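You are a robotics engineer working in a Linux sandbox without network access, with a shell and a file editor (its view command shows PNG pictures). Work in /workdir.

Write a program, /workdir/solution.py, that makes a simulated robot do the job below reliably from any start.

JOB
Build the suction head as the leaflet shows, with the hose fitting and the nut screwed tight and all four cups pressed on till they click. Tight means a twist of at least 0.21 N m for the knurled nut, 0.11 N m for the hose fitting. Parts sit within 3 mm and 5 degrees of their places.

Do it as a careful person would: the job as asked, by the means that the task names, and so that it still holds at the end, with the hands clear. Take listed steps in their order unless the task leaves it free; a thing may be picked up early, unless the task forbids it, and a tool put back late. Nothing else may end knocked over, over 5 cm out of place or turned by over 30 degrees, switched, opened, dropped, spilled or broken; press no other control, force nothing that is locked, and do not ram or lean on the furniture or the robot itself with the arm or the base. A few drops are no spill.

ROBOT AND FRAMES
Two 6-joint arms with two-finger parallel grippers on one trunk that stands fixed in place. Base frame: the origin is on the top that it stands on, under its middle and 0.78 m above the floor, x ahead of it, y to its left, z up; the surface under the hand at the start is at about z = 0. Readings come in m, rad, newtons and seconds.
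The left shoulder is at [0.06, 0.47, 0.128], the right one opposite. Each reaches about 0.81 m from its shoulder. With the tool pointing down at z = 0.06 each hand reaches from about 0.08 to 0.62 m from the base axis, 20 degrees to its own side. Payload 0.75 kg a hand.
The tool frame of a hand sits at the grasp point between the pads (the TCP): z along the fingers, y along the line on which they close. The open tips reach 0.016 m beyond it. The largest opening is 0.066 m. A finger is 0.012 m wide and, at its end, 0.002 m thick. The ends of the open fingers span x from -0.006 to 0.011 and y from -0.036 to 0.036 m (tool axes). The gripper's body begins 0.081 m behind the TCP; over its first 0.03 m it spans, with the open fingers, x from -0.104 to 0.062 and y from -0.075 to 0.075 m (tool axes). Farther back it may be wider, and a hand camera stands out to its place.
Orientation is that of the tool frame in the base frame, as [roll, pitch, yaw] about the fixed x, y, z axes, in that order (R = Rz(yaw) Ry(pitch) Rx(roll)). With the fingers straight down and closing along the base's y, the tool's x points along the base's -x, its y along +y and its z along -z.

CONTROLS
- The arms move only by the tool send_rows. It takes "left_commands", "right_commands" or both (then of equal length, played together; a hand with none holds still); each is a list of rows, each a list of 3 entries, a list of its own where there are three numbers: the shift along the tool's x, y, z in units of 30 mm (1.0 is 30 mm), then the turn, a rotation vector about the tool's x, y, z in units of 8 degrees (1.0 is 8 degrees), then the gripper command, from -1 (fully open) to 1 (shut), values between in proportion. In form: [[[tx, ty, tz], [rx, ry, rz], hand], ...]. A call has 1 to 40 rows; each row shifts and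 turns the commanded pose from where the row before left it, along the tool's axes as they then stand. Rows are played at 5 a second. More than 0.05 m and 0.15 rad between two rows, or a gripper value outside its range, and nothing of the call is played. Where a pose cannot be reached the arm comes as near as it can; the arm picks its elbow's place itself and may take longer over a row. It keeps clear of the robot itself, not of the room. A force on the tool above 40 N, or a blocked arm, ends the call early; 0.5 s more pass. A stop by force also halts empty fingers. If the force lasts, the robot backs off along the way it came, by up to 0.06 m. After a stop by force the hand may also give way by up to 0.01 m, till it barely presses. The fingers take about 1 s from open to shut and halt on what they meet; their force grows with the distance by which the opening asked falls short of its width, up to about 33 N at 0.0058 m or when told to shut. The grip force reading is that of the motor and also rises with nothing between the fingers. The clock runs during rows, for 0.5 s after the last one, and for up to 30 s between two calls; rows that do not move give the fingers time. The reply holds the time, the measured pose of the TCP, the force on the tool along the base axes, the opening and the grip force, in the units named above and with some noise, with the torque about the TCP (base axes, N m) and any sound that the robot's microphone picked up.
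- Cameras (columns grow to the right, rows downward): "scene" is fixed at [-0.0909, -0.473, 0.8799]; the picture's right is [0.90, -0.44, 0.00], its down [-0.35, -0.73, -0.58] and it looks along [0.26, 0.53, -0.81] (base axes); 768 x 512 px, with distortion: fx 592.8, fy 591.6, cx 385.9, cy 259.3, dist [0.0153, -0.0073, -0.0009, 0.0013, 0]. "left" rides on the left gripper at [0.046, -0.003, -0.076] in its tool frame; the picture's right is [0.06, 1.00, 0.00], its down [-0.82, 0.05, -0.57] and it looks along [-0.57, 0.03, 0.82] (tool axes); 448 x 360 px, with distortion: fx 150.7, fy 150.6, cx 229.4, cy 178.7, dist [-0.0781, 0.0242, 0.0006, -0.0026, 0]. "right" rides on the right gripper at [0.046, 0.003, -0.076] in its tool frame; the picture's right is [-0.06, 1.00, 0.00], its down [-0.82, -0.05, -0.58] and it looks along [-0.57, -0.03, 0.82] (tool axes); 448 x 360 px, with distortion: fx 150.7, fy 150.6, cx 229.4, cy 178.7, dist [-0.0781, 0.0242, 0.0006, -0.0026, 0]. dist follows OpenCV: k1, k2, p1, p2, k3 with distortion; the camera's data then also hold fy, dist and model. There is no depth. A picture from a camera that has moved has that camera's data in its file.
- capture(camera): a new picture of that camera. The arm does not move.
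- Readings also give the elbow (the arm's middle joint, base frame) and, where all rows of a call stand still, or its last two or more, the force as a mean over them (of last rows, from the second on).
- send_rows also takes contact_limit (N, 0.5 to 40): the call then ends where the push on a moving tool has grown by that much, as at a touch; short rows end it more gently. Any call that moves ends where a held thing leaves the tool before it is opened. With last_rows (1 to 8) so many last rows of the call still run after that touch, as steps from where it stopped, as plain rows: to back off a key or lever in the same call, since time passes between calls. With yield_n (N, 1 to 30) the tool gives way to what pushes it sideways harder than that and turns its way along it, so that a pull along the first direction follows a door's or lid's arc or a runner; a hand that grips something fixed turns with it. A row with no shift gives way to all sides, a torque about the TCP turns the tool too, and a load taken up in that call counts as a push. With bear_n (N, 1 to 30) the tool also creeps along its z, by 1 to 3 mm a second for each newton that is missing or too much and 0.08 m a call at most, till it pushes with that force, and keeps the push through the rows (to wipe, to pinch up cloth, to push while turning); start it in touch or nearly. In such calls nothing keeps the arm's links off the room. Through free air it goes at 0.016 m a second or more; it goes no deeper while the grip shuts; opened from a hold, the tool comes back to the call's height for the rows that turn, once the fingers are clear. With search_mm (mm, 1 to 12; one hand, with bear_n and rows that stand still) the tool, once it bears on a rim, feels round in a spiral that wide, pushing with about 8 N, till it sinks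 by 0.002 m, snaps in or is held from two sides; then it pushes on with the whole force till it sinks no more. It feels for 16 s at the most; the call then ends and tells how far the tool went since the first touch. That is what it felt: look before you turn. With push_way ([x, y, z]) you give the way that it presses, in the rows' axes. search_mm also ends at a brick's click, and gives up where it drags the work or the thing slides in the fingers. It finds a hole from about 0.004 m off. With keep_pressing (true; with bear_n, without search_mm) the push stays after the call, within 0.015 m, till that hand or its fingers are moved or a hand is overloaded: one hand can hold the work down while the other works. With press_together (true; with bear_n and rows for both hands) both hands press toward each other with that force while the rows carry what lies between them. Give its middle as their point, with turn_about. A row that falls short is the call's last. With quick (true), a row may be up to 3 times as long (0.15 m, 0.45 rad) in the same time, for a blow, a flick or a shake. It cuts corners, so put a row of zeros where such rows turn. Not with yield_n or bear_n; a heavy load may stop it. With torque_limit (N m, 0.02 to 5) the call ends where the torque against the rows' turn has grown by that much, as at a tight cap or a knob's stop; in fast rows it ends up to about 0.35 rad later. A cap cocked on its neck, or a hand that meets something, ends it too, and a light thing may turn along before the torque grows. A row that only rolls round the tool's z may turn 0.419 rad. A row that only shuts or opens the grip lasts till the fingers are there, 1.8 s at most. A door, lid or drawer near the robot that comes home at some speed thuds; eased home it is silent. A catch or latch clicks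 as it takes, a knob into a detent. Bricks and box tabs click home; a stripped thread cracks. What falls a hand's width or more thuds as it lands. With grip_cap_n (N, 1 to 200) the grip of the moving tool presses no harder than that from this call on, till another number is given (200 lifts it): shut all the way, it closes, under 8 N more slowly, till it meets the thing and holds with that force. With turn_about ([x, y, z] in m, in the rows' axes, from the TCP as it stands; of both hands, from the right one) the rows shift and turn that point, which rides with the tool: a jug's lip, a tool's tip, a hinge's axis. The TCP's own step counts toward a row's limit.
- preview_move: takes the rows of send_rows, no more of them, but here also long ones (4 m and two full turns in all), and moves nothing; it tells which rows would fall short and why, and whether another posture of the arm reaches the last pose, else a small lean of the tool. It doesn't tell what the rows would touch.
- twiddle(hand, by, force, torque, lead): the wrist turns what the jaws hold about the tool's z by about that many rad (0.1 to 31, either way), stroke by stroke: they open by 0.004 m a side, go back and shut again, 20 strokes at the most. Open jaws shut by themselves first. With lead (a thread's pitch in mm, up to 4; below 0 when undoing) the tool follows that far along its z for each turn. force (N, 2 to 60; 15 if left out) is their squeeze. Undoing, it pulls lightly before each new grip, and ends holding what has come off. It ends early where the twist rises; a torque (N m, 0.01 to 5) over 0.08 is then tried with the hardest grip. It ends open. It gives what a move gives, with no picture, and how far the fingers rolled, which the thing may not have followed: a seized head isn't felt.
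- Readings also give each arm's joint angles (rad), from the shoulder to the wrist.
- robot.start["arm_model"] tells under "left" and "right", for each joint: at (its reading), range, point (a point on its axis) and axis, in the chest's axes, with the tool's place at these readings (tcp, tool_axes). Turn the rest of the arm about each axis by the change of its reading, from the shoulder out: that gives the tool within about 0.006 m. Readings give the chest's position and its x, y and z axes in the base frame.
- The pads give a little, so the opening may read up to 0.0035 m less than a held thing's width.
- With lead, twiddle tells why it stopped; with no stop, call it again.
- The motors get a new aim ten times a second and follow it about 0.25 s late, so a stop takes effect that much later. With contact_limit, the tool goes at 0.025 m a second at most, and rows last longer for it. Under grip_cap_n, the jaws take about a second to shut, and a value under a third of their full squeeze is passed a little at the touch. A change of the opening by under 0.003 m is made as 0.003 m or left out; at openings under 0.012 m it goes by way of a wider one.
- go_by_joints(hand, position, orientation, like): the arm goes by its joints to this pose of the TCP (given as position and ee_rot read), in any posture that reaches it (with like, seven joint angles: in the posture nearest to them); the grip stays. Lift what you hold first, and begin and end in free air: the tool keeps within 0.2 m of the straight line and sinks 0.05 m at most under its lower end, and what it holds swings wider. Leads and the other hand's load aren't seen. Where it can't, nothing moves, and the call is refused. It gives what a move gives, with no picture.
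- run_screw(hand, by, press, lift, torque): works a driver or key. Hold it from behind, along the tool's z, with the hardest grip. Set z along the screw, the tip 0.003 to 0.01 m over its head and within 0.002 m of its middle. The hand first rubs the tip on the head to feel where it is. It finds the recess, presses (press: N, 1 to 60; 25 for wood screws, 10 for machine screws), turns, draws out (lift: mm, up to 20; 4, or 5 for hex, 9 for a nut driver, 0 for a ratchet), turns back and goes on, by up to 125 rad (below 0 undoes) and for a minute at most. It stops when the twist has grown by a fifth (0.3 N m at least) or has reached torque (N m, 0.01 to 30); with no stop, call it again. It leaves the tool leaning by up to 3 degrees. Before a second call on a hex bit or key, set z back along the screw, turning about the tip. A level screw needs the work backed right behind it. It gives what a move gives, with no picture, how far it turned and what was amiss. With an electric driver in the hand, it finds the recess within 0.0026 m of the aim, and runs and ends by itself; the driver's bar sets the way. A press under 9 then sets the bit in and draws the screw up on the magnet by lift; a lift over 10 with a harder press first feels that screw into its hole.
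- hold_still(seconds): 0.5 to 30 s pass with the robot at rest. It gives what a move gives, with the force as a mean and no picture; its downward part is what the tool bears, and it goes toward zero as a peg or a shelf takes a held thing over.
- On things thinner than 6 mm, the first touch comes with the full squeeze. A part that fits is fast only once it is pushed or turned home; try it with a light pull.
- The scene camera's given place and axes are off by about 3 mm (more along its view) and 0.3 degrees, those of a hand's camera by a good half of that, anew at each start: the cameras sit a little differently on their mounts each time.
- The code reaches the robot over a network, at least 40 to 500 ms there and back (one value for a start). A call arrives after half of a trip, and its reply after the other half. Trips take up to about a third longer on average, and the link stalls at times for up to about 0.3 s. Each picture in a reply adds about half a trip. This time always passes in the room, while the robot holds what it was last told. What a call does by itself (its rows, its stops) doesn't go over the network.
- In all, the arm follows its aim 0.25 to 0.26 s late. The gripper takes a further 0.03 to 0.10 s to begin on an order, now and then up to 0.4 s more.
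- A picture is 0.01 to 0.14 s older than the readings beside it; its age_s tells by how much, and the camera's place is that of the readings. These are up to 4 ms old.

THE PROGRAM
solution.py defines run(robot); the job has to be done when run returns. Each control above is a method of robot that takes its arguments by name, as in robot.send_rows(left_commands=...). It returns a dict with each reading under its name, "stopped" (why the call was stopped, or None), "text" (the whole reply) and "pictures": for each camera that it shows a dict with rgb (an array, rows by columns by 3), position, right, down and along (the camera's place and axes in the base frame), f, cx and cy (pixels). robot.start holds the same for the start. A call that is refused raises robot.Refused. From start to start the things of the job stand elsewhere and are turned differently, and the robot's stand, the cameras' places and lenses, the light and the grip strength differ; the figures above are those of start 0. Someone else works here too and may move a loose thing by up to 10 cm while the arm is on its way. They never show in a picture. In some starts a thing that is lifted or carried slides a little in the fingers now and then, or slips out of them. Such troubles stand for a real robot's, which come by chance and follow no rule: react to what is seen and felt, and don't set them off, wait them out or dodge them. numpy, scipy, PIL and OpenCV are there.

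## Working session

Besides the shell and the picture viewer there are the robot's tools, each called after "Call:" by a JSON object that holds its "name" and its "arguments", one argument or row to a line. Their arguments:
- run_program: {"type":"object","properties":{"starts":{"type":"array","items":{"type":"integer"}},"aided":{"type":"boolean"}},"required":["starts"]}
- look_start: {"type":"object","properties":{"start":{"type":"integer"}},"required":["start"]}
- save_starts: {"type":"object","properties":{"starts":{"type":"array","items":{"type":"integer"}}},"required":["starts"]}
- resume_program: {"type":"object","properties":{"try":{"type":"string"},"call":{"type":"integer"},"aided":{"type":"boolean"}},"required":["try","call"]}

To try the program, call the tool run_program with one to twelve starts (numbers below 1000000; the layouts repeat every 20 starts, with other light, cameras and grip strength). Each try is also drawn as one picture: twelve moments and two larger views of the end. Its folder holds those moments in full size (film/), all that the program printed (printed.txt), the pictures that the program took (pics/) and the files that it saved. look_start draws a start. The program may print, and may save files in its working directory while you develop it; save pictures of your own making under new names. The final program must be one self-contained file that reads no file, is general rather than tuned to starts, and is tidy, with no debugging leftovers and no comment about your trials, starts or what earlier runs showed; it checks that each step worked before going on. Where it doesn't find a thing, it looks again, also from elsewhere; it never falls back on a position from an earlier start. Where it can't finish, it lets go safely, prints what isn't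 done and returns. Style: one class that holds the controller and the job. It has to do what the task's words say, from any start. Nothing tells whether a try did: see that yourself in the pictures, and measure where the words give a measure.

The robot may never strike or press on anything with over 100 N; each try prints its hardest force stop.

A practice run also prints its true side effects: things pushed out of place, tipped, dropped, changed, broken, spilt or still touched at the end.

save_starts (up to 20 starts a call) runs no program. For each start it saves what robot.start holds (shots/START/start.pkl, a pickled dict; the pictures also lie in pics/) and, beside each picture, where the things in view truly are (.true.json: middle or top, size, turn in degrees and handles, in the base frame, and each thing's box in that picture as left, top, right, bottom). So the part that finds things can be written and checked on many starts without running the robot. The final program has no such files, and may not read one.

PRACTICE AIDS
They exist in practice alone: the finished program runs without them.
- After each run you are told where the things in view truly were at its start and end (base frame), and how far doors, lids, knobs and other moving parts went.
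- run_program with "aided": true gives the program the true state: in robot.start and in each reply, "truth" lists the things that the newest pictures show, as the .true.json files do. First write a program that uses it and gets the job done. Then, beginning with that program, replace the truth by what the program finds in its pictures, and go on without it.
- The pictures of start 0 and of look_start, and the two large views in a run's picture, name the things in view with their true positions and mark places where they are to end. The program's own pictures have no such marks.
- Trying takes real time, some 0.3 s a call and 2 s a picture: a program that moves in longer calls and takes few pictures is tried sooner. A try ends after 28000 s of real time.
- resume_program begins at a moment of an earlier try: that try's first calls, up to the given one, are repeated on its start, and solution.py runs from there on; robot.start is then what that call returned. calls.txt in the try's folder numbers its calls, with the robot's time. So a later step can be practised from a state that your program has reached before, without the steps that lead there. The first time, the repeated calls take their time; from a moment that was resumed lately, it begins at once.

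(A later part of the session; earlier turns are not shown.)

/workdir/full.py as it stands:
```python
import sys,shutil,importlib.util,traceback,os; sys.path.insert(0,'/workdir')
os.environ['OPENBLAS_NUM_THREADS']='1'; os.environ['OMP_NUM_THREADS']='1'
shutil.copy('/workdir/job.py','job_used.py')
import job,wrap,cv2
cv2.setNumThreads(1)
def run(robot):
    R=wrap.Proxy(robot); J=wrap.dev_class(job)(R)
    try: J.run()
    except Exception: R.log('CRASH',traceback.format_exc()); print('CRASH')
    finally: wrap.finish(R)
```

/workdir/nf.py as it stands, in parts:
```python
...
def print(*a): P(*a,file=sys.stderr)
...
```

Call:
{"name": "run_program", "arguments": {
  "starts": [141,142,143,144,145,146,147,148,149,150,151,152]
}}

```text
start 141: the program ran to its end; ended at 1468 s after 697 calls; force stops 0; side effects: none; picture: runs/040_start141/film.png
truly, at the start (base frame, m): manifold block middle [0.281, -0.002, 0.037], turned -116.0 degrees; fibre gasket middle [0.417, 0.107, 0.016], turned -90.0 degrees; clamp plate middle [0.417, -0.143, 0.018], turned -90.0 degrees; cup stem middle [0.297, 0.295, 0.034], turned -4.0 degrees; cup stem middle [0.351, 0.352, 0.008], turned 163.0 degrees; cup stem middle [0.332, 0.212, 0.034], turned 57.0 degrees; cup stem middle [0.247, 0.32, 0.028], turned 17.0 degrees; bellows cup middle [0.291, -0.257, 0.019], turned 177.0 degrees; bellows cup middle [0.305, -0.323, 0.019], turned 60.0 degrees; bellows cup middle [0.235, -0.371, 0.012], turned -173.0 degrees; knurled nut middle [0.434, 0.248, 0.016], turned 61.0 degrees; hose fitting middle [0.204, -0.195, 0.014], turned -171.0 degrees; suction kit board middle [0.342, -0.018, 0.012], turned -90.0 degrees; suction head leaflet middle [0.575, 0.175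, 0.133], turned -90.0 degrees; letter m middle [0.561, -0.088, 0.03], turned -98.0 degrees; letter r middle [0.641, -0.304, 0.072], turned -101.0 degrees
truly, at the end (base frame, m): manifold block middle [0.279, -0.004, 0.037], turned -116.0 degrees; fibre gasket middle [0.285, 0.009, 0.039], turned -116.0 degrees; clamp plate middle [0.286, 0.01, 0.05], turned -116.0 degrees; cup stem middle [0.266, -0.03, 0.053], turned -36.0 degrees; cup stem middle [0.323, 0.085, 0.053], turned -3.0 degrees; cup stem middle [0.249, -0.066, 0.053], turned 30.0 degrees; cup stem middle [0.305, 0.049, 0.053], turned -10.0 degrees; bellows cup middle [0.323, 0.085, 0.084], turned 161.0 degrees; bellows cup middle [0.266, -0.03, 0.084], turned 97.0 degrees; bellows cup middle [0.305, 0.049, 0.084], turned 126.0 degrees; bellows cup middle [0.249, -0.066, 0.084], turned -173.0 degrees; knurled nut middle [0.286, 0.009, 0.064], turned -19.0 degrees; hose fitting middle [0.232, -0.1, 0.047], turned -86.0 degrees; letter a middle [0.64, -0.364, 0.072], turned -11.0 degrees; letter w middle [0.659, -0.434, 0.072], turned -101.0 degrees; letter r middle [0.641, -0.304, 0.072], turned -101.0 degrees
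The suction head is built.

start 142: the program ran to its end; ended at 1274 s after 663 calls; force stops 0; side effects: none; picture: runs/040_start142/film.png
truly, at the start (base frame, m): manifold block middle [0.232, -0.013, 0.037], turned -90.0 degrees; fibre gasket middle [0.367, 0.157, 0.016], turned -90.0 degrees; clamp plate middle [0.367, -0.093, 0.018], turned -90.0 degrees; cup stem middle [0.329, 0.304, 0.034], turned 152.0 degrees; cup stem middle [0.262, 0.411, 0.008], turned 172.0 degrees; cup stem middle [0.173, 0.234, 0.034], turned 17.0 degrees; cup stem middle [0.122, -0.158, 0.008], turned 95.0 degrees; bellows cup middle [0.294, -0.16, 0.019], turned 156.0 degrees; bellows cup middle [0.307, -0.037, 0.019], turned 58.0 degrees; bellows cup middle [0.272, -0.229, 0.019], turned 38.0 degrees; bellows cup middle [0.446, -0.228, 0.012], turned -151.0 degrees; knurled nut middle [0.152, 0.129, 0.013], turned -52.0 degrees; hose fitting middle [0.184, -0.266, 0.017], turned -37.0 degrees; suction kit board middle [0.292, 0.032, 0.012], turned -90.0 degrees; letter m middle [0.511, -0.038, 0.03], turned -98.0 degrees; suction head leaflet middle [0.525, 0.225, 0.133], turned -90.0 degrees
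truly, at the end (base frame, m): manifold block middle [0.23, -0.016, 0.037], turned -91.0 degrees; fibre gasket middle [0.23, -0.001, 0.039], turned -91.0 degrees; clamp plate middle [0.231, 0.0, 0.05], turned -91.0 degrees; cup stem middle [0.231, 0.043, 0.053], turned 115.0 degrees; cup stem middle [0.231, 0.083, 0.053], turned -26.0 degrees; cup stem middle [0.23, -0.045, 0.053], turned 9.0 degrees; cup stem middle [0.229, -0.085, 0.053], turned -156.0 degrees; bellows cup middle [0.231, 0.043, 0.084], turned 171.0 degrees; bellows cup middle [0.231, 0.083, 0.084], turned 48.0 degrees; bellows cup middle [0.229, -0.085, 0.084], turned 58.0 degrees; bellows cup middle [0.23, -0.045, 0.084], turned 97.0 degrees; knurled nut middle [0.23, -0.001, 0.064], turned -47.0 degrees; hose fitting middle [0.228, -0.123, 0.047], turned -31.0 degrees; suction head leaflet middle [0.525, 0.225, 0.133], turned -90.0 degrees; letter w middle [0.609, -0.384, 0.072], turned -101.0 degrees; letter a middle [0.59, -0.314, 0.072], turned -11.0 degrees
The suction head is built.

start 143: the program ran to its end; ended at 1257 s after 597 calls; force stops 0; side effects: none; picture: runs/040_start143/film.png
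truly, at the start (base frame, m): manifold block middle [0.232, -0.013, 0.037], turned -90.0 degrees; fibre gasket middle [0.367, 0.157, 0.016], turned -90.0 degrees; clamp plate middle [0.367, -0.093, 0.018], turned -90.0 degrees; cup stem middle [0.305, 0.164, 0.034], turned -84.0 degrees; cup stem middle [0.153, 0.15, 0.028], turned 13.0 degrees; cup stem middle [0.299, 0.354, 0.034], turned 119.0 degrees; cup stem middle [0.249, 0.349, 0.034], turned -97.0 degrees; bellows cup middle [0.185, -0.294, 0.019], turned 39.0 degrees; bellows cup middle [0.383, -0.295, 0.019], turned 39.0 degrees; bellows cup middle [0.286, -0.181, 0.019], turned -112.0 degrees; bellows cup middle [0.3, -0.105, 0.019], turned -33.0 degrees; knurled nut middle [0.169, 0.096, 0.016], turned 79.0 degrees; hose fitting middle [0.358, -0.227, 0.017], turned 145.0 degrees; suction head leaflet middle [0.525, 0.225, 0.133], turned -90.0 degrees; suction kit board middle [0.292, 0.032, 0.012], turned -90.0 degrees; letter m middle [0.511, -0.038, 0.03], turned -98.0 degrees
truly, at the end (base frame, m): manifold block middle [0.231, -0.013, 0.037], turned -91.0 degrees; fibre gasket middle [0.232, 0.002, 0.039], turned -91.0 degrees; clamp plate middle [0.232, 0.003, 0.05], turned -91.0 degrees; cup stem middle [0.231, -0.041, 0.053], turned -105.0 degrees; cup stem middle [0.23, -0.081, 0.053], turned 11.0 degrees; cup stem middle [0.233, 0.087, 0.053], turned 78.0 degrees; cup stem middle [0.232, 0.047, 0.053], turned -141.0 degrees; bellows cup middle [0.231, -0.041, 0.084], turned 52.0 degrees; bellows cup middle [0.23, -0.081, 0.084], turned 82.0 degrees; bellows cup middle [0.232, 0.047, 0.084], turned -98.0 degrees; bellows cup middle [0.233, 0.087, 0.084], turned -57.0 degrees; knurled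 nut middle [0.231, 0.002, 0.064], turned -10.0 degrees; hose fitting middle [0.23, -0.12, 0.047], turned -31.0 degrees; suction head leaflet middle [0.525, 0.225, 0.133], turned -90.0 degrees; letter w middle [0.609, -0.384, 0.072], turned -101.0 degrees; letter a middle [0.59, -0.314, 0.072], turned -11.0 degrees
The suction head is built.

start 144: the program ran to its end; ended at 1099 s after 608 calls; force stops 0; side effects: none; picture: runs/040_start144/film.png
truly, at the start (base frame, m): manifold block middle [0.232, -0.063, 0.037], turned -90.0 degrees; fibre gasket middle [0.367, 0.107, 0.016], turned -90.0 degrees; clamp plate middle [0.367, -0.143, 0.018], turned -90.0 degrees; cup stem middle [0.205, 0.35, 0.008], turned -5.0 degrees; cup stem middle [0.244, 0.113, 0.034], turned 69.0 degrees; cup stem middle [0.309, 0.038, 0.034], turned 94.0 degrees; cup stem middle [0.122, 0.171, 0.008], turned 46.0 degrees; bellows cup middle [0.358, -0.317, 0.019], turned 175.0 degrees; bellows cup middle [0.216, -0.319, 0.019], turned -179.0 degrees; bellows cup middle [0.288, -0.251, 0.019], turned -122.0 degrees; bellows cup middle [0.304, -0.045, 0.019], turned -6.0 degrees; knurled nut middle [0.165, 0.035, 0.016], turned -160.0 degrees; hose fitting middle [0.39, -0.277, 0.017], turned 97.0 degrees; suction kit board middle [0.292, -0.018, 0.012], turned -90.0 degrees; letter m middle [0.511, -0.088, 0.03], turned -98.0 degrees; suction head leaflet middle [0.525, 0.175, 0.133], turned -90.0 degrees
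truly, at the end (base frame, m): manifold block middle [0.23, -0.065, 0.037], turned -90.0 degrees; fibre gasket middle [0.23, -0.05, 0.039], turned -90.0 degrees; clamp plate middle [0.23, -0.051, 0.05], turned -90.0 degrees; cup stem middle [0.231, 0.034, 0.053], turned 131.0 degrees; cup stem middle [0.23, -0.094, 0.053], turned 58.0 degrees; cup stem middle [0.23, -0.134, 0.053], turned 92.0 degrees; cup stem middle [0.231, -0.006, 0.053], turned 6.0 degrees; bellows cup middle [0.23, -0.094, 0.084], turned -155.0 degrees; bellows cup middle [0.23, -0.134, 0.084], turned -165.0 degrees; bellows cup middle [0.231, -0.006, 0.084], turned -92.0 degrees; bellows cup middle [0.231, 0.034, 0.084], turned 13.0 degrees; knurled nut middle [0.23, -0.05, 0.064], turned 173.0 degrees; hose fitting middle [0.23, -0.172, 0.047], turned -30.0 degrees; letter a middle [0.59, -0.364, 0.072], turned -11.0 degrees; letter w middle [0.609, -0.434, 0.072], turned -101.0 degrees; letter r middle [0.591, -0.304, 0.072], turned -101.0 degrees
The suction head is built.

start 145: the program ran to its end; ended at 1160 s after 635 calls; force stops 4, the hardest at 40 N; side effects: none; picture: runs/040_start145/film.png
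truly, at the start (base frame, m): manifold block middle [0.217, -0.044, 0.035], turned 19.0 degrees; fibre gasket middle [0.41, 0.044, 0.016], turned -90.0 degrees; clamp plate middle [0.411, -0.206, 0.018], turned -90.0 degrees; cup stem middle [0.224, 0.159, 0.034], turned 96.0 degrees; cup stem middle [0.222, 0.059, 0.034], turned -114.0 degrees; cup stem middle [0.431, 0.18, 0.034], turned -67.0 degrees; cup stem middle [0.357, 0.207, 0.034], turned 146.0 degrees; bellows cup middle [0.354, -0.293, 0.019], turned 135.0 degrees; bellows cup middle [0.3, -0.223, 0.019], turned 150.0 degrees; bellows cup middle [0.399, -0.367, 0.019], turned 12.0 degrees; bellows cup middle [0.233, -0.228, 0.019], turned 10.0 degrees; knurled nut middle [0.324, 0.125, 0.016], turned 33.0 degrees; hose fitting middle [0.447, -0.395, 0.017], turned -86.0 degrees; suction head leaflet middle [0.575, 0.125, 0.133], turned -90.0 degrees; suction kit board middle [0.335, -0.082, 0.012], turned -90.0 degrees; letter m middle [0.561, -0.138, 0.03], turned -98.0 degrees
truly, at the end (base frame, m): manifold block middle [0.315, -0.029, 0.037], turned -90.0 degrees; fibre gasket middle [0.315, -0.014, 0.039], turned -90.0 degrees; clamp plate middle [0.315, -0.013, 0.05], turned -90.0 degrees; cup stem middle [0.315, -0.057, 0.053], turned 96.0 degrees; cup stem middle [0.315, -0.098, 0.053], turned -131.0 degrees; cup stem middle [0.314, 0.03, 0.053], turned -45.0 degrees; cup stem middle [0.314, 0.07, 0.053], turned 131.0 degrees; bellows cup middle [0.315, -0.057, 0.084], turned 162.0 degrees; bellows cup middle [0.314, 0.07, 0.084], turned -156.0 degrees; bellows cup middle [0.315, -0.098, 0.084], turned 57.0 degrees; bellows cup middle [0.314, 0.03, 0.084], turned 22.0 degrees; knurled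 nut middle [0.315, -0.014, 0.064], turned -21.0 degrees; hose fitting middle [0.316, -0.136, 0.047], turned 26.0 degrees; letter a middle [0.64, -0.414, 0.072], turned -11.0 degrees; letter w middle [0.659, -0.484, 0.072], turned -101.0 degrees; letter r middle [0.641, -0.354, 0.072], turned -101.0 degrees
The suction head is built.

start 146: the program ran to its end; ended at 1122 s after 613 calls; force stops 0; side effects: none; picture: runs/040_start146/film.png
truly, at the start (base frame, m): manifold block middle [0.232, -0.063, 0.037], turned -90.0 degrees; fibre gasket middle [0.367, 0.107, 0.016], turned -90.0 degrees; clamp plate middle [0.367, -0.143, 0.018], turned -90.0 degrees; cup stem middle [0.394, 0.274, 0.034], turned 167.0 degrees; cup stem middle [0.192, 0.322, 0.028], turned 116.0 degrees; cup stem middle [0.27, 0.292, 0.034], turned -62.0 degrees; cup stem middle [0.167, 0.127, 0.034], turned -56.0 degrees; bellows cup middle [0.392, -0.347, 0.019], turned -142.0 degrees; bellows cup middle [0.267, -0.301, 0.019], turned 81.0 degrees; bellows cup middle [0.315, -0.147, 0.019], turned -177.0 degrees; bellows cup middle [0.431, -0.1, 0.013], turned -60.0 degrees; knurled nut middle [0.152, 0.05, 0.013], turned -92.0 degrees; hose fitting middle [0.228, -0.228, 0.017], turned -71.0 degrees; suction head leaflet middle [0.525, 0.175, 0.133], turned -90.0 degrees; suction kit board middle [0.292, -0.018, 0.012], turned -90.0 degrees; letter m middle [0.511, -0.088, 0.03], turned -98.0 degrees
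truly, at the end (base frame, m): manifold block middle [0.231, -0.067, 0.037], turned -91.0 degrees; fibre gasket middle [0.231, -0.053, 0.039], turned -91.0 degrees; clamp plate middle [0.23, -0.051, 0.05], turned -91.0 degrees; cup stem middle [0.23, -0.096, 0.053], turned 111.0 degrees; cup stem middle [0.232, 0.032, 0.053], turned 88.0 degrees; cup stem middle [0.232, -0.008, 0.053], turned -89.0 degrees; cup stem middle [0.229, -0.136, 0.053], turned -78.0 degrees; bellows cup middle [0.229, -0.136, 0.084], turned -104.0 degrees; bellows cup middle [0.23, -0.096, 0.084], turned 106.0 degrees; bellows cup middle [0.232, -0.008, 0.084], turned -157.0 degrees; bellows cup middle [0.232, 0.032, 0.084], turned -27.0 degrees; knurled nut middle [0.231, -0.052, 0.064], turned -122.0 degrees; hose fitting middle [0.229, -0.174, 0.047], turned -31.0 degrees; letter a middle [0.59, -0.364, 0.072], turned -11.0 degrees; letter w middle [0.609, -0.434, 0.072], turned -101.0 degrees; letter r middle [0.591, -0.304, 0.072], turned -101.0 degrees
The suction head is built.

start 147: the program ran to its end; ended at 1309 s after 715 calls; force stops 0; side effects: none; picture: runs/040_start147/film.png
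truly, at the start (base frame, m): manifold block middle [0.169, 0.014, 0.035], turned 117.0 degrees; fibre gasket middle [0.367, 0.107, 0.016], turned -90.0 degrees; clamp plate middle [0.367, -0.143, 0.018], turned -90.0 degrees; cup stem middle [0.296, 0.058, 0.034], turned 176.0 degrees; cup stem middle [0.296, -0.106, 0.034], turned -39.0 degrees; cup stem middle [0.373, 0.267, 0.034], turned -41.0 degrees; cup stem middle [0.278, 0.163, 0.034], turned 143.0 degrees; bellows cup middle [0.183, -0.284, 0.019], turned -14.0 degrees; bellows cup middle [0.448, -0.332, 0.012], turned 68.0 degrees; bellows cup middle [0.234, -0.22, 0.019], turned -95.0 degrees; bellows cup middle [0.294, -0.031, 0.019], turned -147.0 degrees; knurled nut middle [0.298, 0.221, 0.016], turned -84.0 degrees; hose fitting middle [0.244, -0.149, 0.017], turned -59.0 degrees; suction head leaflet middle [0.525, 0.175, 0.133], turned -90.0 degrees; suction kit board middle [0.292, -0.018, 0.012], turned -90.0 degrees; letter m middle [0.511, -0.088, 0.03], turned -98.0 degrees
truly, at the end (base frame, m): manifold block middle [0.211, -0.026, 0.037], turned 90.0 degrees; fibre gasket middle [0.211, -0.041, 0.039], turned -90.0 degrees; clamp plate middle [0.21, -0.041, 0.05], turned -90.0 degrees; cup stem middle [0.211, -0.125, 0.053], turned -27.0 degrees; cup stem middle [0.211, 0.043, 0.053], turned -38.0 degrees; cup stem middle [0.211, 0.003, 0.053], turned 131.0 degrees; bellows cup middle [0.211, -0.085, 0.084], turned 3.0 degrees; bellows cup middle [0.211, -0.125, 0.084], turned 125.0 degrees; bellows cup middle [0.211, 0.003, 0.084], turned -81.0 degrees; bellows cup middle [0.211, 0.043, 0.084], turned -149.0 degrees; knurled nut middle [0.211, -0.041, 0.064], turned -159.0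 degrees; hose fitting middle [0.211, 0.081, 0.047], turned -160.0 degrees; letter a middle [0.59, -0.364, 0.072], turned -11.0 degrees; letter w middle [0.609, -0.434, 0.072], turned -101.0 degrees; letter r middle [0.591, -0.304, 0.072], turned -101.0 degrees; suction head leaflet middle [0.525, 0.175, 0.133], turned -90.0 degrees
The suction head is built.

start 148: the program ran to its end; ended at 1365 s after 672 calls; force stops 1, the hardest at 40 N; side effects: none; picture: runs/040_start148/film.png
truly, at the start (base frame, m): manifold block middle [0.158, -0.194, 0.035], turned -87.0 degrees; fibre gasket middle [0.367, 0.057, 0.016], turned -90.0 degrees; clamp plate middle [0.367, -0.193, 0.018], turned -90.0 degrees; cup stem middle [0.374, 0.302, 0.008], turned -44.0 degrees; cup stem middle [0.312, -0.091, 0.034], turned -10.0 degrees; cup stem middle [0.384, 0.195, 0.034], turned -9.0 degrees; cup stem middle [0.246, 0.239, 0.034], turned -66.0 degrees; bellows cup middle [0.393, -0.358, 0.019], turned 117.0 degrees; bellows cup middle [0.322, -0.324, 0.019], turned -7.0 degrees; bellows cup middle [0.192, -0.002, 0.019], turned 45.0 degrees; bellows cup middle [0.315, -0.386, 0.019], turned 51.0 degrees; knurled nut middle [0.31, 0.147, 0.016], turned 113.0 degrees; hose fitting middle [0.217, -0.41, 0.011], turned -113.0 degrees; suction head leaflet middle [0.525, 0.125, 0.133], turned -90.0 degrees; suction kit board middle [0.292, -0.068, 0.012], turned -90.0 degrees; letter r middle [0.591, -0.354, 0.072], turned -101.0 degrees
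truly, at the end (base frame, m): manifold block middle [0.27, -0.009, 0.037], turned -100.0 degrees; fibre gasket middle [0.272, 0.006, 0.039], turned -100.0 degrees; clamp plate middle [0.273, 0.007, 0.05], turned -101.0 degrees; cup stem middle [0.288, 0.089, 0.053], turned -143.0 degrees; cup stem middle [0.257, -0.076, 0.053], turned -10.0 degrees; cup stem middle [0.264, -0.037, 0.053], turned -81.0 degrees; cup stem middle [0.28, 0.049, 0.053], turned -74.0 degrees; bellows cup middle [0.264, -0.037, 0.084], turned 164.0 degrees; bellows cup middle [0.28, 0.049, 0.084], turned 34.0 degrees; bellows cup middle [0.288, 0.089, 0.084], turned 55.0 degrees; bellows cup middle [0.257, -0.076, 0.084], turned 91.0 degrees; knurled nut middle [0.272, 0.006, 0.064], turned 49.0 degrees; hose fitting middle [0.251, -0.114, 0.047], turned -86.0 degrees; letter a middle [0.59, -0.414, 0.072], turned -11.0 degrees; letter w middle [0.609, -0.484, 0.072], turned -101.0 degrees; letter r middle [0.591, -0.354, 0.072], turned -101.0 degrees
The suction head is built.

start 149: the program ran to its end; ended at 1818 s after 854 calls; force stops 9, the hardest at 40 N; side effects: none; picture: runs/040_start149/film.png
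truly, at the start (base frame, m): manifold block middle [0.212, -0.016, 0.035], turned 162.0 degrees; fibre gasket middle [0.417, 0.107, 0.016], turned -90.0 degrees; clamp plate middle [0.417, -0.143, 0.018], turned -90.0 degrees; cup stem middle [0.34, 0.135, 0.034], turned 163.0 degrees; cup stem middle [0.171, 0.261, 0.008], turned 46.0 degrees; cup stem middle [0.42, 0.31, 0.034], turned -47.0 degrees; cup stem middle [0.23, -0.145, 0.034], turned 171.0 degrees; bellows cup middle [0.296, -0.165, 0.019], turned -175.0 degrees; bellows cup middle [0.466, -0.334, 0.019], turned 91.0 degrees; bellows cup middle [0.26, -0.326, 0.019], turned 34.0 degrees; bellows cup middle [0.315, -0.239, 0.019], turned -72.0 degrees; knurled nut middle [0.413, 0.242, 0.016], turned -35.0 degrees; hose fitting middle [0.363, -0.149, 0.017], turned 43.0 degrees; suction kit board middle [0.342, -0.018, 0.012], turned -90.0 degrees; suction head leaflet middle [0.575, 0.175, 0.133], turned -90.0 degrees; letter m middle [0.561, -0.088, 0.03], turned -98.0 degrees
truly, at the end (base frame, m): manifold block middle [0.301, -0.007, 0.037], turned -99.0 degrees; fibre gasket middle [0.304, 0.008, 0.039], turned -99.0 degrees; clamp plate middle [0.304, 0.007, 0.05], turned -99.0 degrees; cup stem middle [0.317, 0.091, 0.053], turned -92.0 degrees; cup stem middle [0.29, -0.075, 0.053], turned 123.0 degrees; bellows cup middle [0.317, 0.091, 0.084], turned 156.0 degrees; bellows cup middle [0.29, -0.075, 0.084], turned 134.0 degrees; bellows cup middle [0.297, -0.035, 0.084], turned 13.0 degrees; bellows cup middle [0.311, 0.051, 0.084], turned 168.0 degrees; hose fitting middle [0.284, -0.112, 0.047], turned -49.0 degrees; letter a middle [0.64, -0.364, 0.072], turned -11.0 degrees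; letter w middle [0.659, -0.434, 0.072], turned -101.0 degrees
The suction head is built.

start 150: the program ran to its end; ended at 1421 s after 737 calls; force stops 0; side effects: none; picture: runs/040_start150/film.png
truly, at the start (base frame, m): manifold block middle [0.232, -0.063, 0.037], turned -90.0 degrees; fibre gasket middle [0.367, 0.107, 0.016], turned -90.0 degrees; clamp plate middle [0.367, -0.143, 0.018], turned -90.0 degrees; cup stem middle [0.124, 0.124, 0.008], turned -95.0 degrees; cup stem middle [0.152, 0.176, 0.028], turned 28.0 degrees; cup stem middle [0.31, -0.046, 0.034], turned 155.0 degrees; cup stem middle [0.262, 0.131, 0.034], turned 144.0 degrees; bellows cup middle [0.146, -0.043, 0.012], turned 113.0 degrees; bellows cup middle [0.17, -0.137, 0.019], turned 36.0 degrees; bellows cup middle [0.302, -0.103, 0.019], turned 50.0 degrees; bellows cup middle [0.212, -0.303, 0.019], turned -132.0 degrees; knurled nut middle [0.321, 0.306, 0.016], turned 104.0 degrees; hose fitting middle [0.364, -0.347, 0.017], turned -74.0 degrees; suction kit board middle [0.292, -0.018, 0.012], turned -90.0 degrees; suction head leaflet middle [0.525, 0.175, 0.133], turned -90.0 degrees; letter m middle [0.511, -0.088, 0.03], turned -98.0 degrees
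truly, at the end (base frame, m): manifold block middle [0.23, -0.065, 0.037], turned -90.0 degrees; fibre gasket middle [0.23, -0.049, 0.039], turned -90.0 degrees; clamp plate middle [0.229, -0.05, 0.05], turned -90.0 degrees; cup stem middle [0.23, 0.034, 0.053], turned 33.0 degrees; cup stem middle [0.23, -0.133, 0.053], turned 155.0 degrees; cup stem middle [0.23, -0.005, 0.053], turned 137.0 degrees; bellows cup middle [0.23, 0.034, 0.084], turned -150.0 degrees; bellows cup middle [0.23, -0.093, 0.084], turned 77.0 degrees; bellows cup middle [0.23, -0.005, 0.084], turned 67.0 degrees; bellows cup middle [0.23, -0.133, 0.084], turned -117.0 degrees; knurled nut middle [0.23, -0.05, 0.064], turned 10.0 degrees; hose fitting middle [0.229, -0.172, 0.047], turned 30.0 degrees; letter a middle [0.59, -0.364, 0.072], turned -11.0 degrees; letter w middle [0.609, -0.434, 0.072], turned -101.0 degrees; letter r middle [0.591, -0.304, 0.072], turned -101.0 degrees; suction head leaflet middle [0.525, 0.175, 0.133], turned -90.0 degrees
The suction head is built.

start 151: the program ran to its end; ended at 1257 s after 649 calls; force stops 0; side effects: none; picture: runs/040_start151/film.png
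truly, at the start (base frame, m): manifold block middle [0.232, -0.013, 0.037], turned -90.0 degrees; fibre gasket middle [0.367, 0.157, 0.016], turned -90.0 degrees; clamp plate middle [0.367, -0.093, 0.018], turned -90.0 degrees; cup stem middle [0.227, 0.369, 0.028], turned 160.0 degrees; cup stem middle [0.304, 0.058, 0.034], turned -88.0 degrees; cup stem middle [0.122, 0.109, 0.008], turned -89.0 degrees; cup stem middle [0.174, 0.023, 0.034], turned 67.0 degrees; bellows cup middle [0.311, -0.119, 0.019], turned 63.0 degrees; bellows cup middle [0.431, -0.163, 0.013], turned -168.0 degrees; bellows cup middle [0.309, -0.192, 0.019], turned -144.0 degrees; bellows cup middle [0.391, -0.307, 0.013], turned -23.0 degrees; knurled nut middle [0.357, 0.322, 0.016], turned 25.0 degrees; hose fitting middle [0.21, -0.272, 0.017], turned -140.0 degrees; suction kit board middle [0.292, 0.032, 0.012], turned -90.0 degrees; letter m middle [0.511, -0.038, 0.03], turned -98.0 degrees; letter r middle [0.591, -0.254, 0.072], turned -101.0 degrees
truly, at the end (base frame, m): manifold block middle [0.231, -0.013, 0.037], turned -90.0 degrees; fibre gasket middle [0.231, 0.002, 0.039], turned -90.0 degrees; clamp plate middle [0.232, 0.003, 0.05], turned 89.0 degrees; cup stem middle [0.233, 0.087, 0.053], turned 123.0 degrees; cup stem middle [0.232, 0.046, 0.053], turned 65.0 degrees; cup stem middle [0.231, -0.081, 0.053], turned 56.0 degrees; bellows cup middle [0.233, 0.087, 0.084], turned 72.0 degrees; bellows cup middle [0.232, 0.046, 0.084], turned -151.0 degrees; bellows cup middle [0.231, -0.041, 0.084], turned -122.0 degrees; bellows cup middle [0.231, -0.081, 0.084], turned 17.0 degrees; knurled nut middle [0.232, 0.002, 0.064], turned -103.0 degrees; hose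 fitting middle [0.231, -0.12, 0.047], turned -28.0 degrees; suction head leaflet middle [0.525, 0.225, 0.133], turned -90.0 degrees; letter w middle [0.609, -0.384, 0.072], turned -101.0 degrees; letter a middle [0.59, -0.314, 0.072], turned -11.0 degrees; letter r middle [0.591, -0.254, 0.072], turned -101.0 degrees
The suction head is built.

start 152: the program ran to its end; ended at 1394 s after 780 calls; force stops 0; side effects: none; picture: runs/040_start152/film.png
truly, at the start (base frame, m): manifold block middle [0.236, -0.173, 0.035], turned -13.0 degrees; fibre gasket middle [0.417, 0.057, 0.016], turned -90.0 degrees; clamp plate middle [0.417, -0.193, 0.018], turned -90.0 degrees; cup stem middle [0.226, 0.103, 0.034], turned -30.0 degrees; cup stem middle [0.362, 0.071, 0.034], turned 30.0 degrees; cup stem middle [0.414, 0.27, 0.028], turned -152.0 degrees; cup stem middle [0.309, 0.074, 0.034], turned -132.0 degrees; bellows cup middle [0.271, -0.294, 0.019], turned -55.0 degrees; bellows cup middle [0.224, -0.363, 0.019], turned -38.0 degrees; bellows cup middle [0.344, -0.298, 0.019], turned -172.0 degrees; bellows cup middle [0.495, -0.374, 0.013], turned 91.0 degrees; knurled nut middle [0.399, 0.217, 0.016], turned -34.0 degrees; hose fitting middle [0.36, -0.394, 0.017], turned -24.0 degrees; suction head leaflet middle [0.575, 0.125, 0.133], turned -90.0 degrees
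truly, at the end (base frame, m): manifold block middle [0.247, -0.09, 0.037], turned -90.0 degrees; fibre gasket middle [0.247, -0.075, 0.039], turned 90.0 degrees; clamp plate middle [0.248, -0.074, 0.05], turned -91.0 degrees; cup stem middle [0.247, -0.031, 0.053], turned -32.0 degrees; cup stem middle [0.246, -0.159, 0.053], turned 32.0 degrees; cup stem middle [0.248, 0.009, 0.053], turned 139.0 degrees; cup stem middle [0.247, -0.119, 0.053], turned -134.0 degrees; bellows cup middle [0.248, 0.009, 0.084], turned -30.0 degrees; bellows cup middle [0.247, -0.119, 0.084], turned -14.0 degrees; bellows cup middle [0.247, -0.031, 0.084], turned -142.0 degrees; bellows cup middle [0.246, -0.159, 0.084], turned 165.0 degrees; knurled nut middle [0.247, -0.075, 0.064], turned -46.0 degrees; hose fitting middle [0.246, -0.197, 0.047], turned -30.0 degrees; letter a middle [0.64, -0.414, 0.072], turned -11.0 degrees; letter w middle [0.659, -0.484, 0.072], turned -101.0 degrees; letter r middle [0.641, -0.354, 0.072], turned -101.0 degrees
The suction head is built.
```

View /workdir/runs/040_start149/film.png

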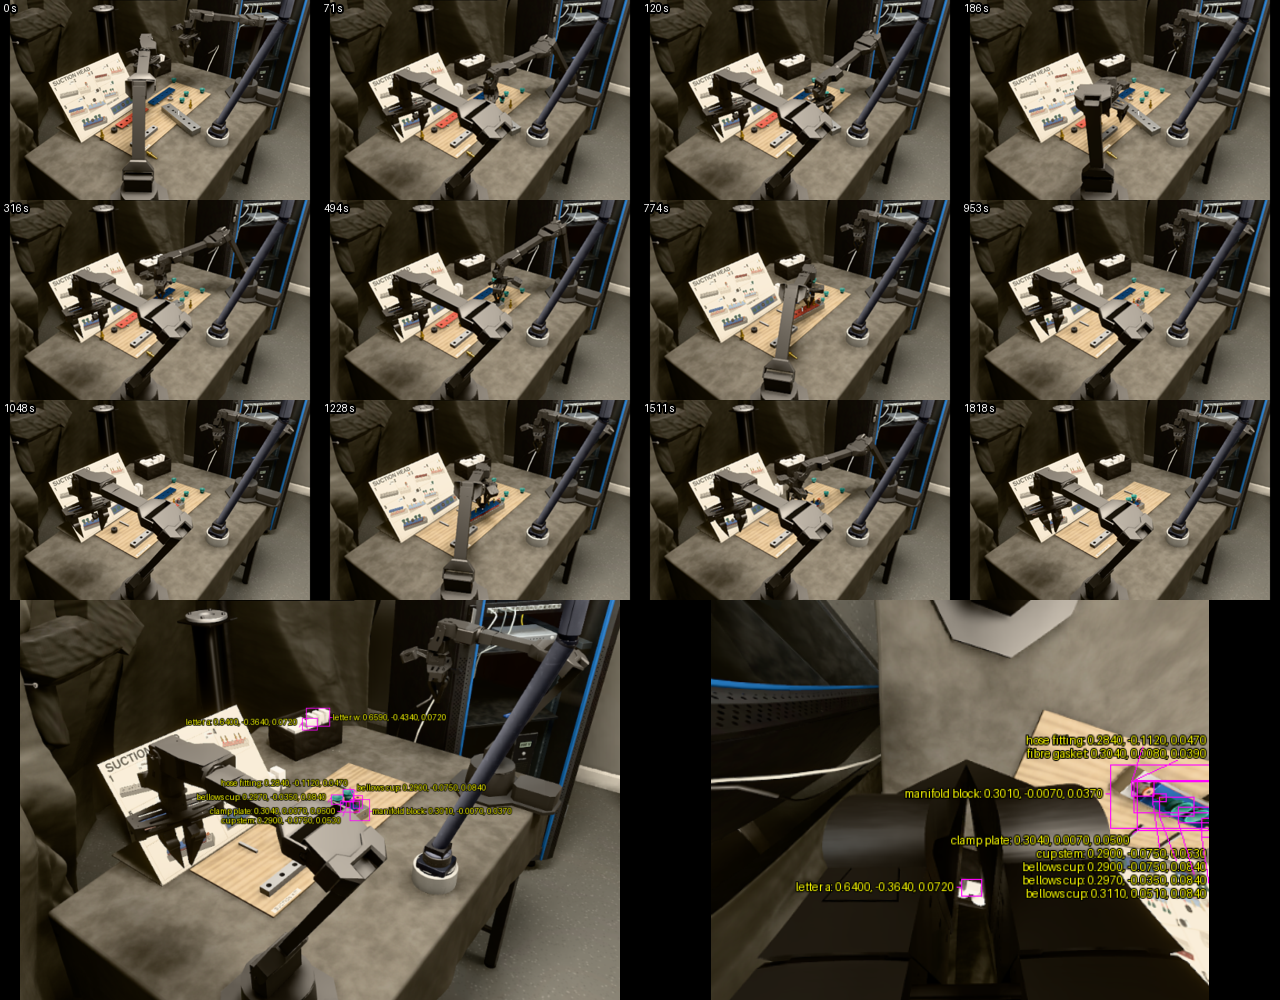

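```bash
cd /workdir && ls runs/040_start149 runs/040_start149/film; head -c 900 runs/040_start149/calls.txt; for k in 145 148 149; do echo == $k; grep -n -i "stop" runs/040_start$k/calls.txt | cut -c1-220 | head -30; done
```

```text
runs/040_start149:
calls.txt
film
film.png
pics
printed.txt
solution.py

runs/040_start149/film:
00_0s.png
01_71s.png
02_120s.png
03_186s.png
04_316s.png
05_494s.png
06_774s.png
07_953s.png
08_1048s.png
09_1228s.png
10_1511s.png
11_1818s.png
1 0.8 s go_by_joints
2 4.1 s send_rows
3 5.0 s go_by_joints
4 7.1 s send_rows
5 7.2 s capture
6 11.3 s send_rows
7 11.4 s capture
8 14.4 s send_rows
9 14.6 s capture
10 17.4 s send_rows
11 17.5 s capture
12 20.1 s send_rows
13 20.3 s capture
14 24.1 s send_rows
15 24.3 s capture
16 27.5 s send_rows
17 29.6 s send_rows
18 29.7 s capture
19 31.5 s send_rows
20 31.7 s capture
21 33.8 s send_rows
22 34.0 s capture
23 35.8 s send_rows
24 36.0 s capture
25 39.4 s send_rows
26 39.5 s capture
27 42.7 s send_rows
28 71.3 s send_rows
29 71.5 s capture
30 73.2 s send_rows
31 73.3 s capture
32 76.4 s send_rows
33 76.5 s capture
34 78.5 s send_rows
35 80.4 s send_rows
36 80.6 s capture
37 82.7 s send_rows
38 84.6 s send_rows
39 86.5 s send_rows
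40 87.5 s send_rows
41 88.8 s send_rows
42 89.0 s capture
43 92.2 s send_rows
44 94.4 s send_rows
45 95.3 s go_by_joints
46 100.0 s send_rows
47 100.9 s go_by== 145
== 148
== 149
```

```bash
cd /workdir && cat > lastp.py <<'E'
import sys,glob,os,cv2,numpy as np
ims=[]
for d in sorted(glob.glob(f'runs/{sys.argv[1]}_start*')):
    if len(sys.argv)>2 and d.split('start')[-1] not in sys.argv[2:]: continue
    p=sorted(glob.glob(d+'/pics/*.png'),key=lambda p:int(os.path.basename(p).split('_')[0]))[-1]
    im=cv2.resize(cv2.imread(p),(400,321)); cv2.putText(im,d.split('start')[-1],(4,18),0,.6,(0,255,0),2); ims.append(im)
ims+=[ims[0]*0]*(-len(ims)%4)
cv2.imwrite('v/a.png',np.vstack([np.hstack(ims[i:i+4]) for i in range(0,len(ims),4)]))
E
python3 lastp.py 040
```

```text
(no output)
```

View /workdir/v/a.png

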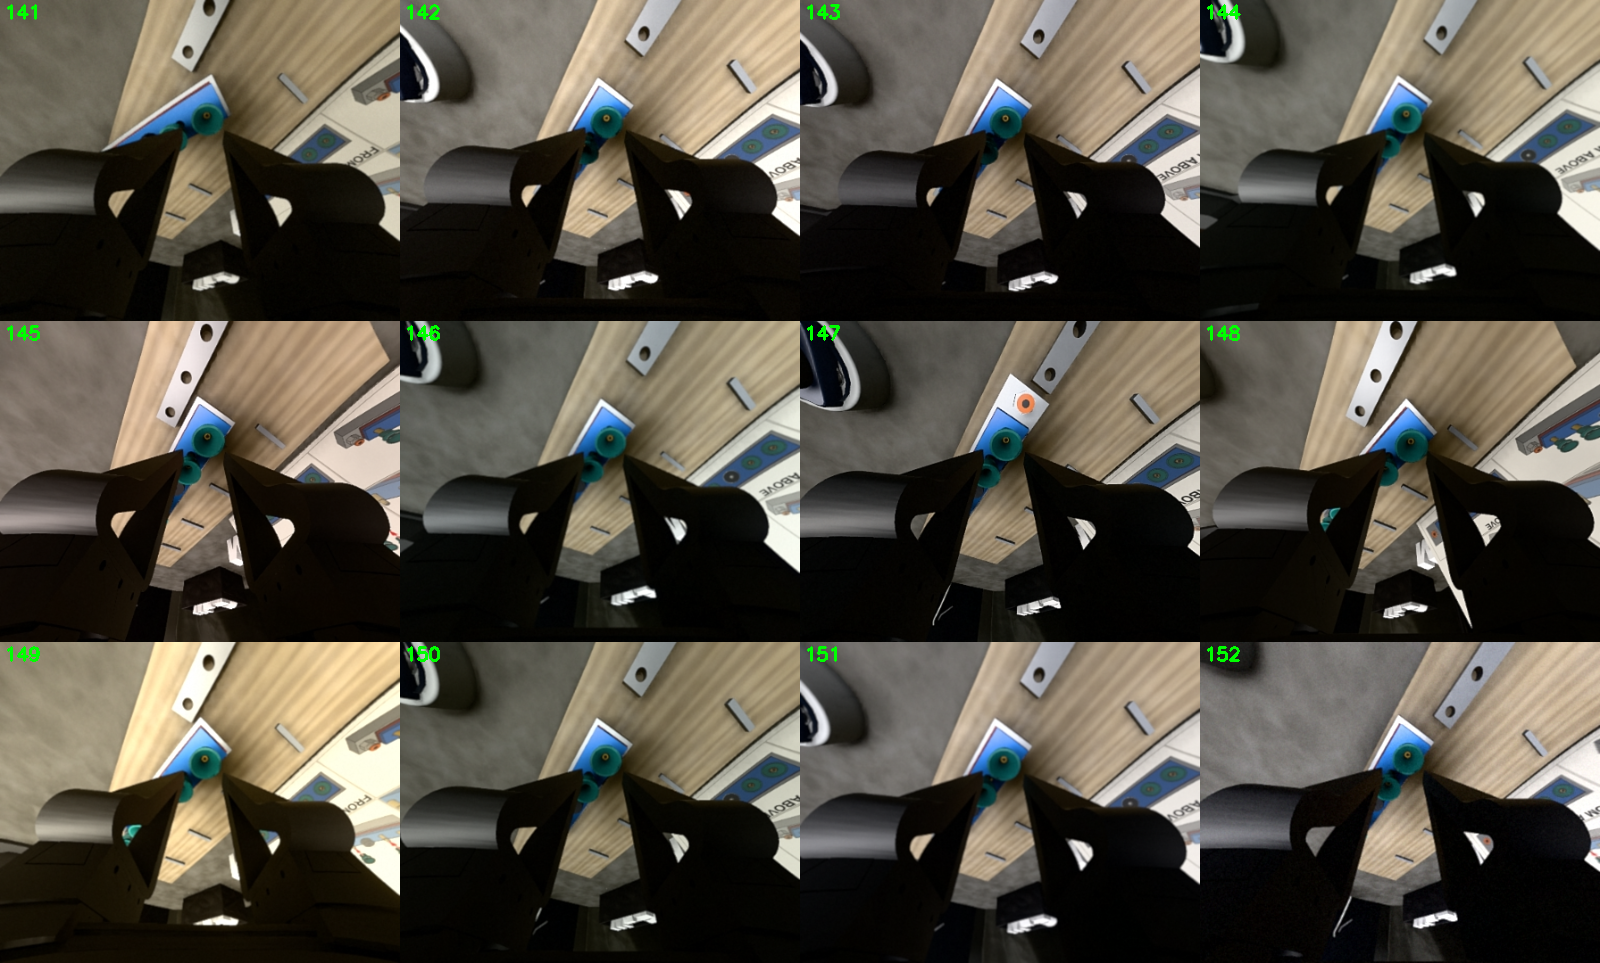

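```bash
cd /workdir && cat > seq.py <<'E'
import sys,glob,os,cv2,numpy as np
d='runs/'+sys.argv[1]
P=sorted(glob.glob(d+'/pics/*.png'),key=lambda p:int(os.path.basename(p).split('_')[0]))
P=[p for p in P if '/000_' not in p]
caps=[(int(l.split()[0]),l.split()[1]) for l in open(d+'/calls.txt') if 'capture' in l]
sel=eval(sys.argv[2]); ims=[]
for k in sel:
    im=cv2.resize(cv2.imread(P[k]),(320,257)); cv2.putText(im,f'{k} c{caps[k][0]} {caps[k][1]}s',(4,16),0,.5,(0,255,0),1); ims.append(im)
ims+=[ims[0]*0]*(-len(ims)%5)
cv2.imwrite('v/a.png',np.vstack([np.hstack(ims[i:i+5]) for i in range(0,len(ims),5)])); print(len(P),len(caps),[ (k,caps[k][0]) for k,p in enumerate(P) if 'scene' in p])
E
python3 seq.py 040_start149 "[-3,-4,-5,-6,-7,-8,-16,-17,-26,-27]"; awk '{printf "%s:%s:%s ", $1,$2,substr($4,1,2)}' runs/040_start149/calls.txt | cut -c1-100 >/dev/null; for k in 141 145 147 148 149 152; do python3 seq.py 040_start$k "[0]"; done;  python3 seq.py 040_start149 "[-3,-4,-5,-6,-7,-8,-16,-17,-26,-27]"
```

```text
190 190 [(0, 5), (18, 75), (21, 83), (105, 443), (106, 444), (122, 487), (123, 488)]
162 162 [(0, 5), (83, 335)]
135 135 [(0, 5)]
158 158 [(0, 5)]
150 150 [(0, 5), (14, 39), (15, 40)]
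190 190 [(0, 5), (18, 75), (21, 83), (105, 443), (106, 444), (122, 487), (123, 488)]
181 181 [(0, 5), (20, 61), (21, 62), (128, 561)]
190 190 [(0, 5), (18, 75), (21, 83), (105, 443), (106, 444), (122, 487), (123, 488)]
```

View /workdir/v/a.png

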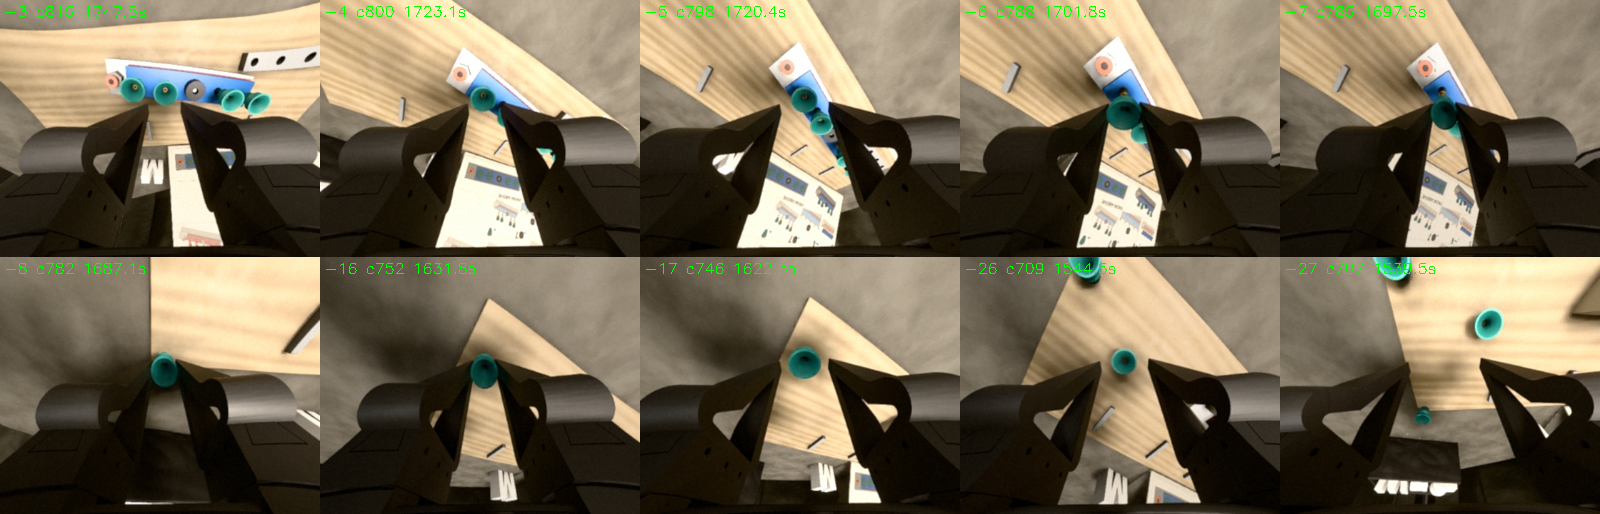

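```bash
cd /workdir
cp full.py solution.py
```

```text
(no output)
```

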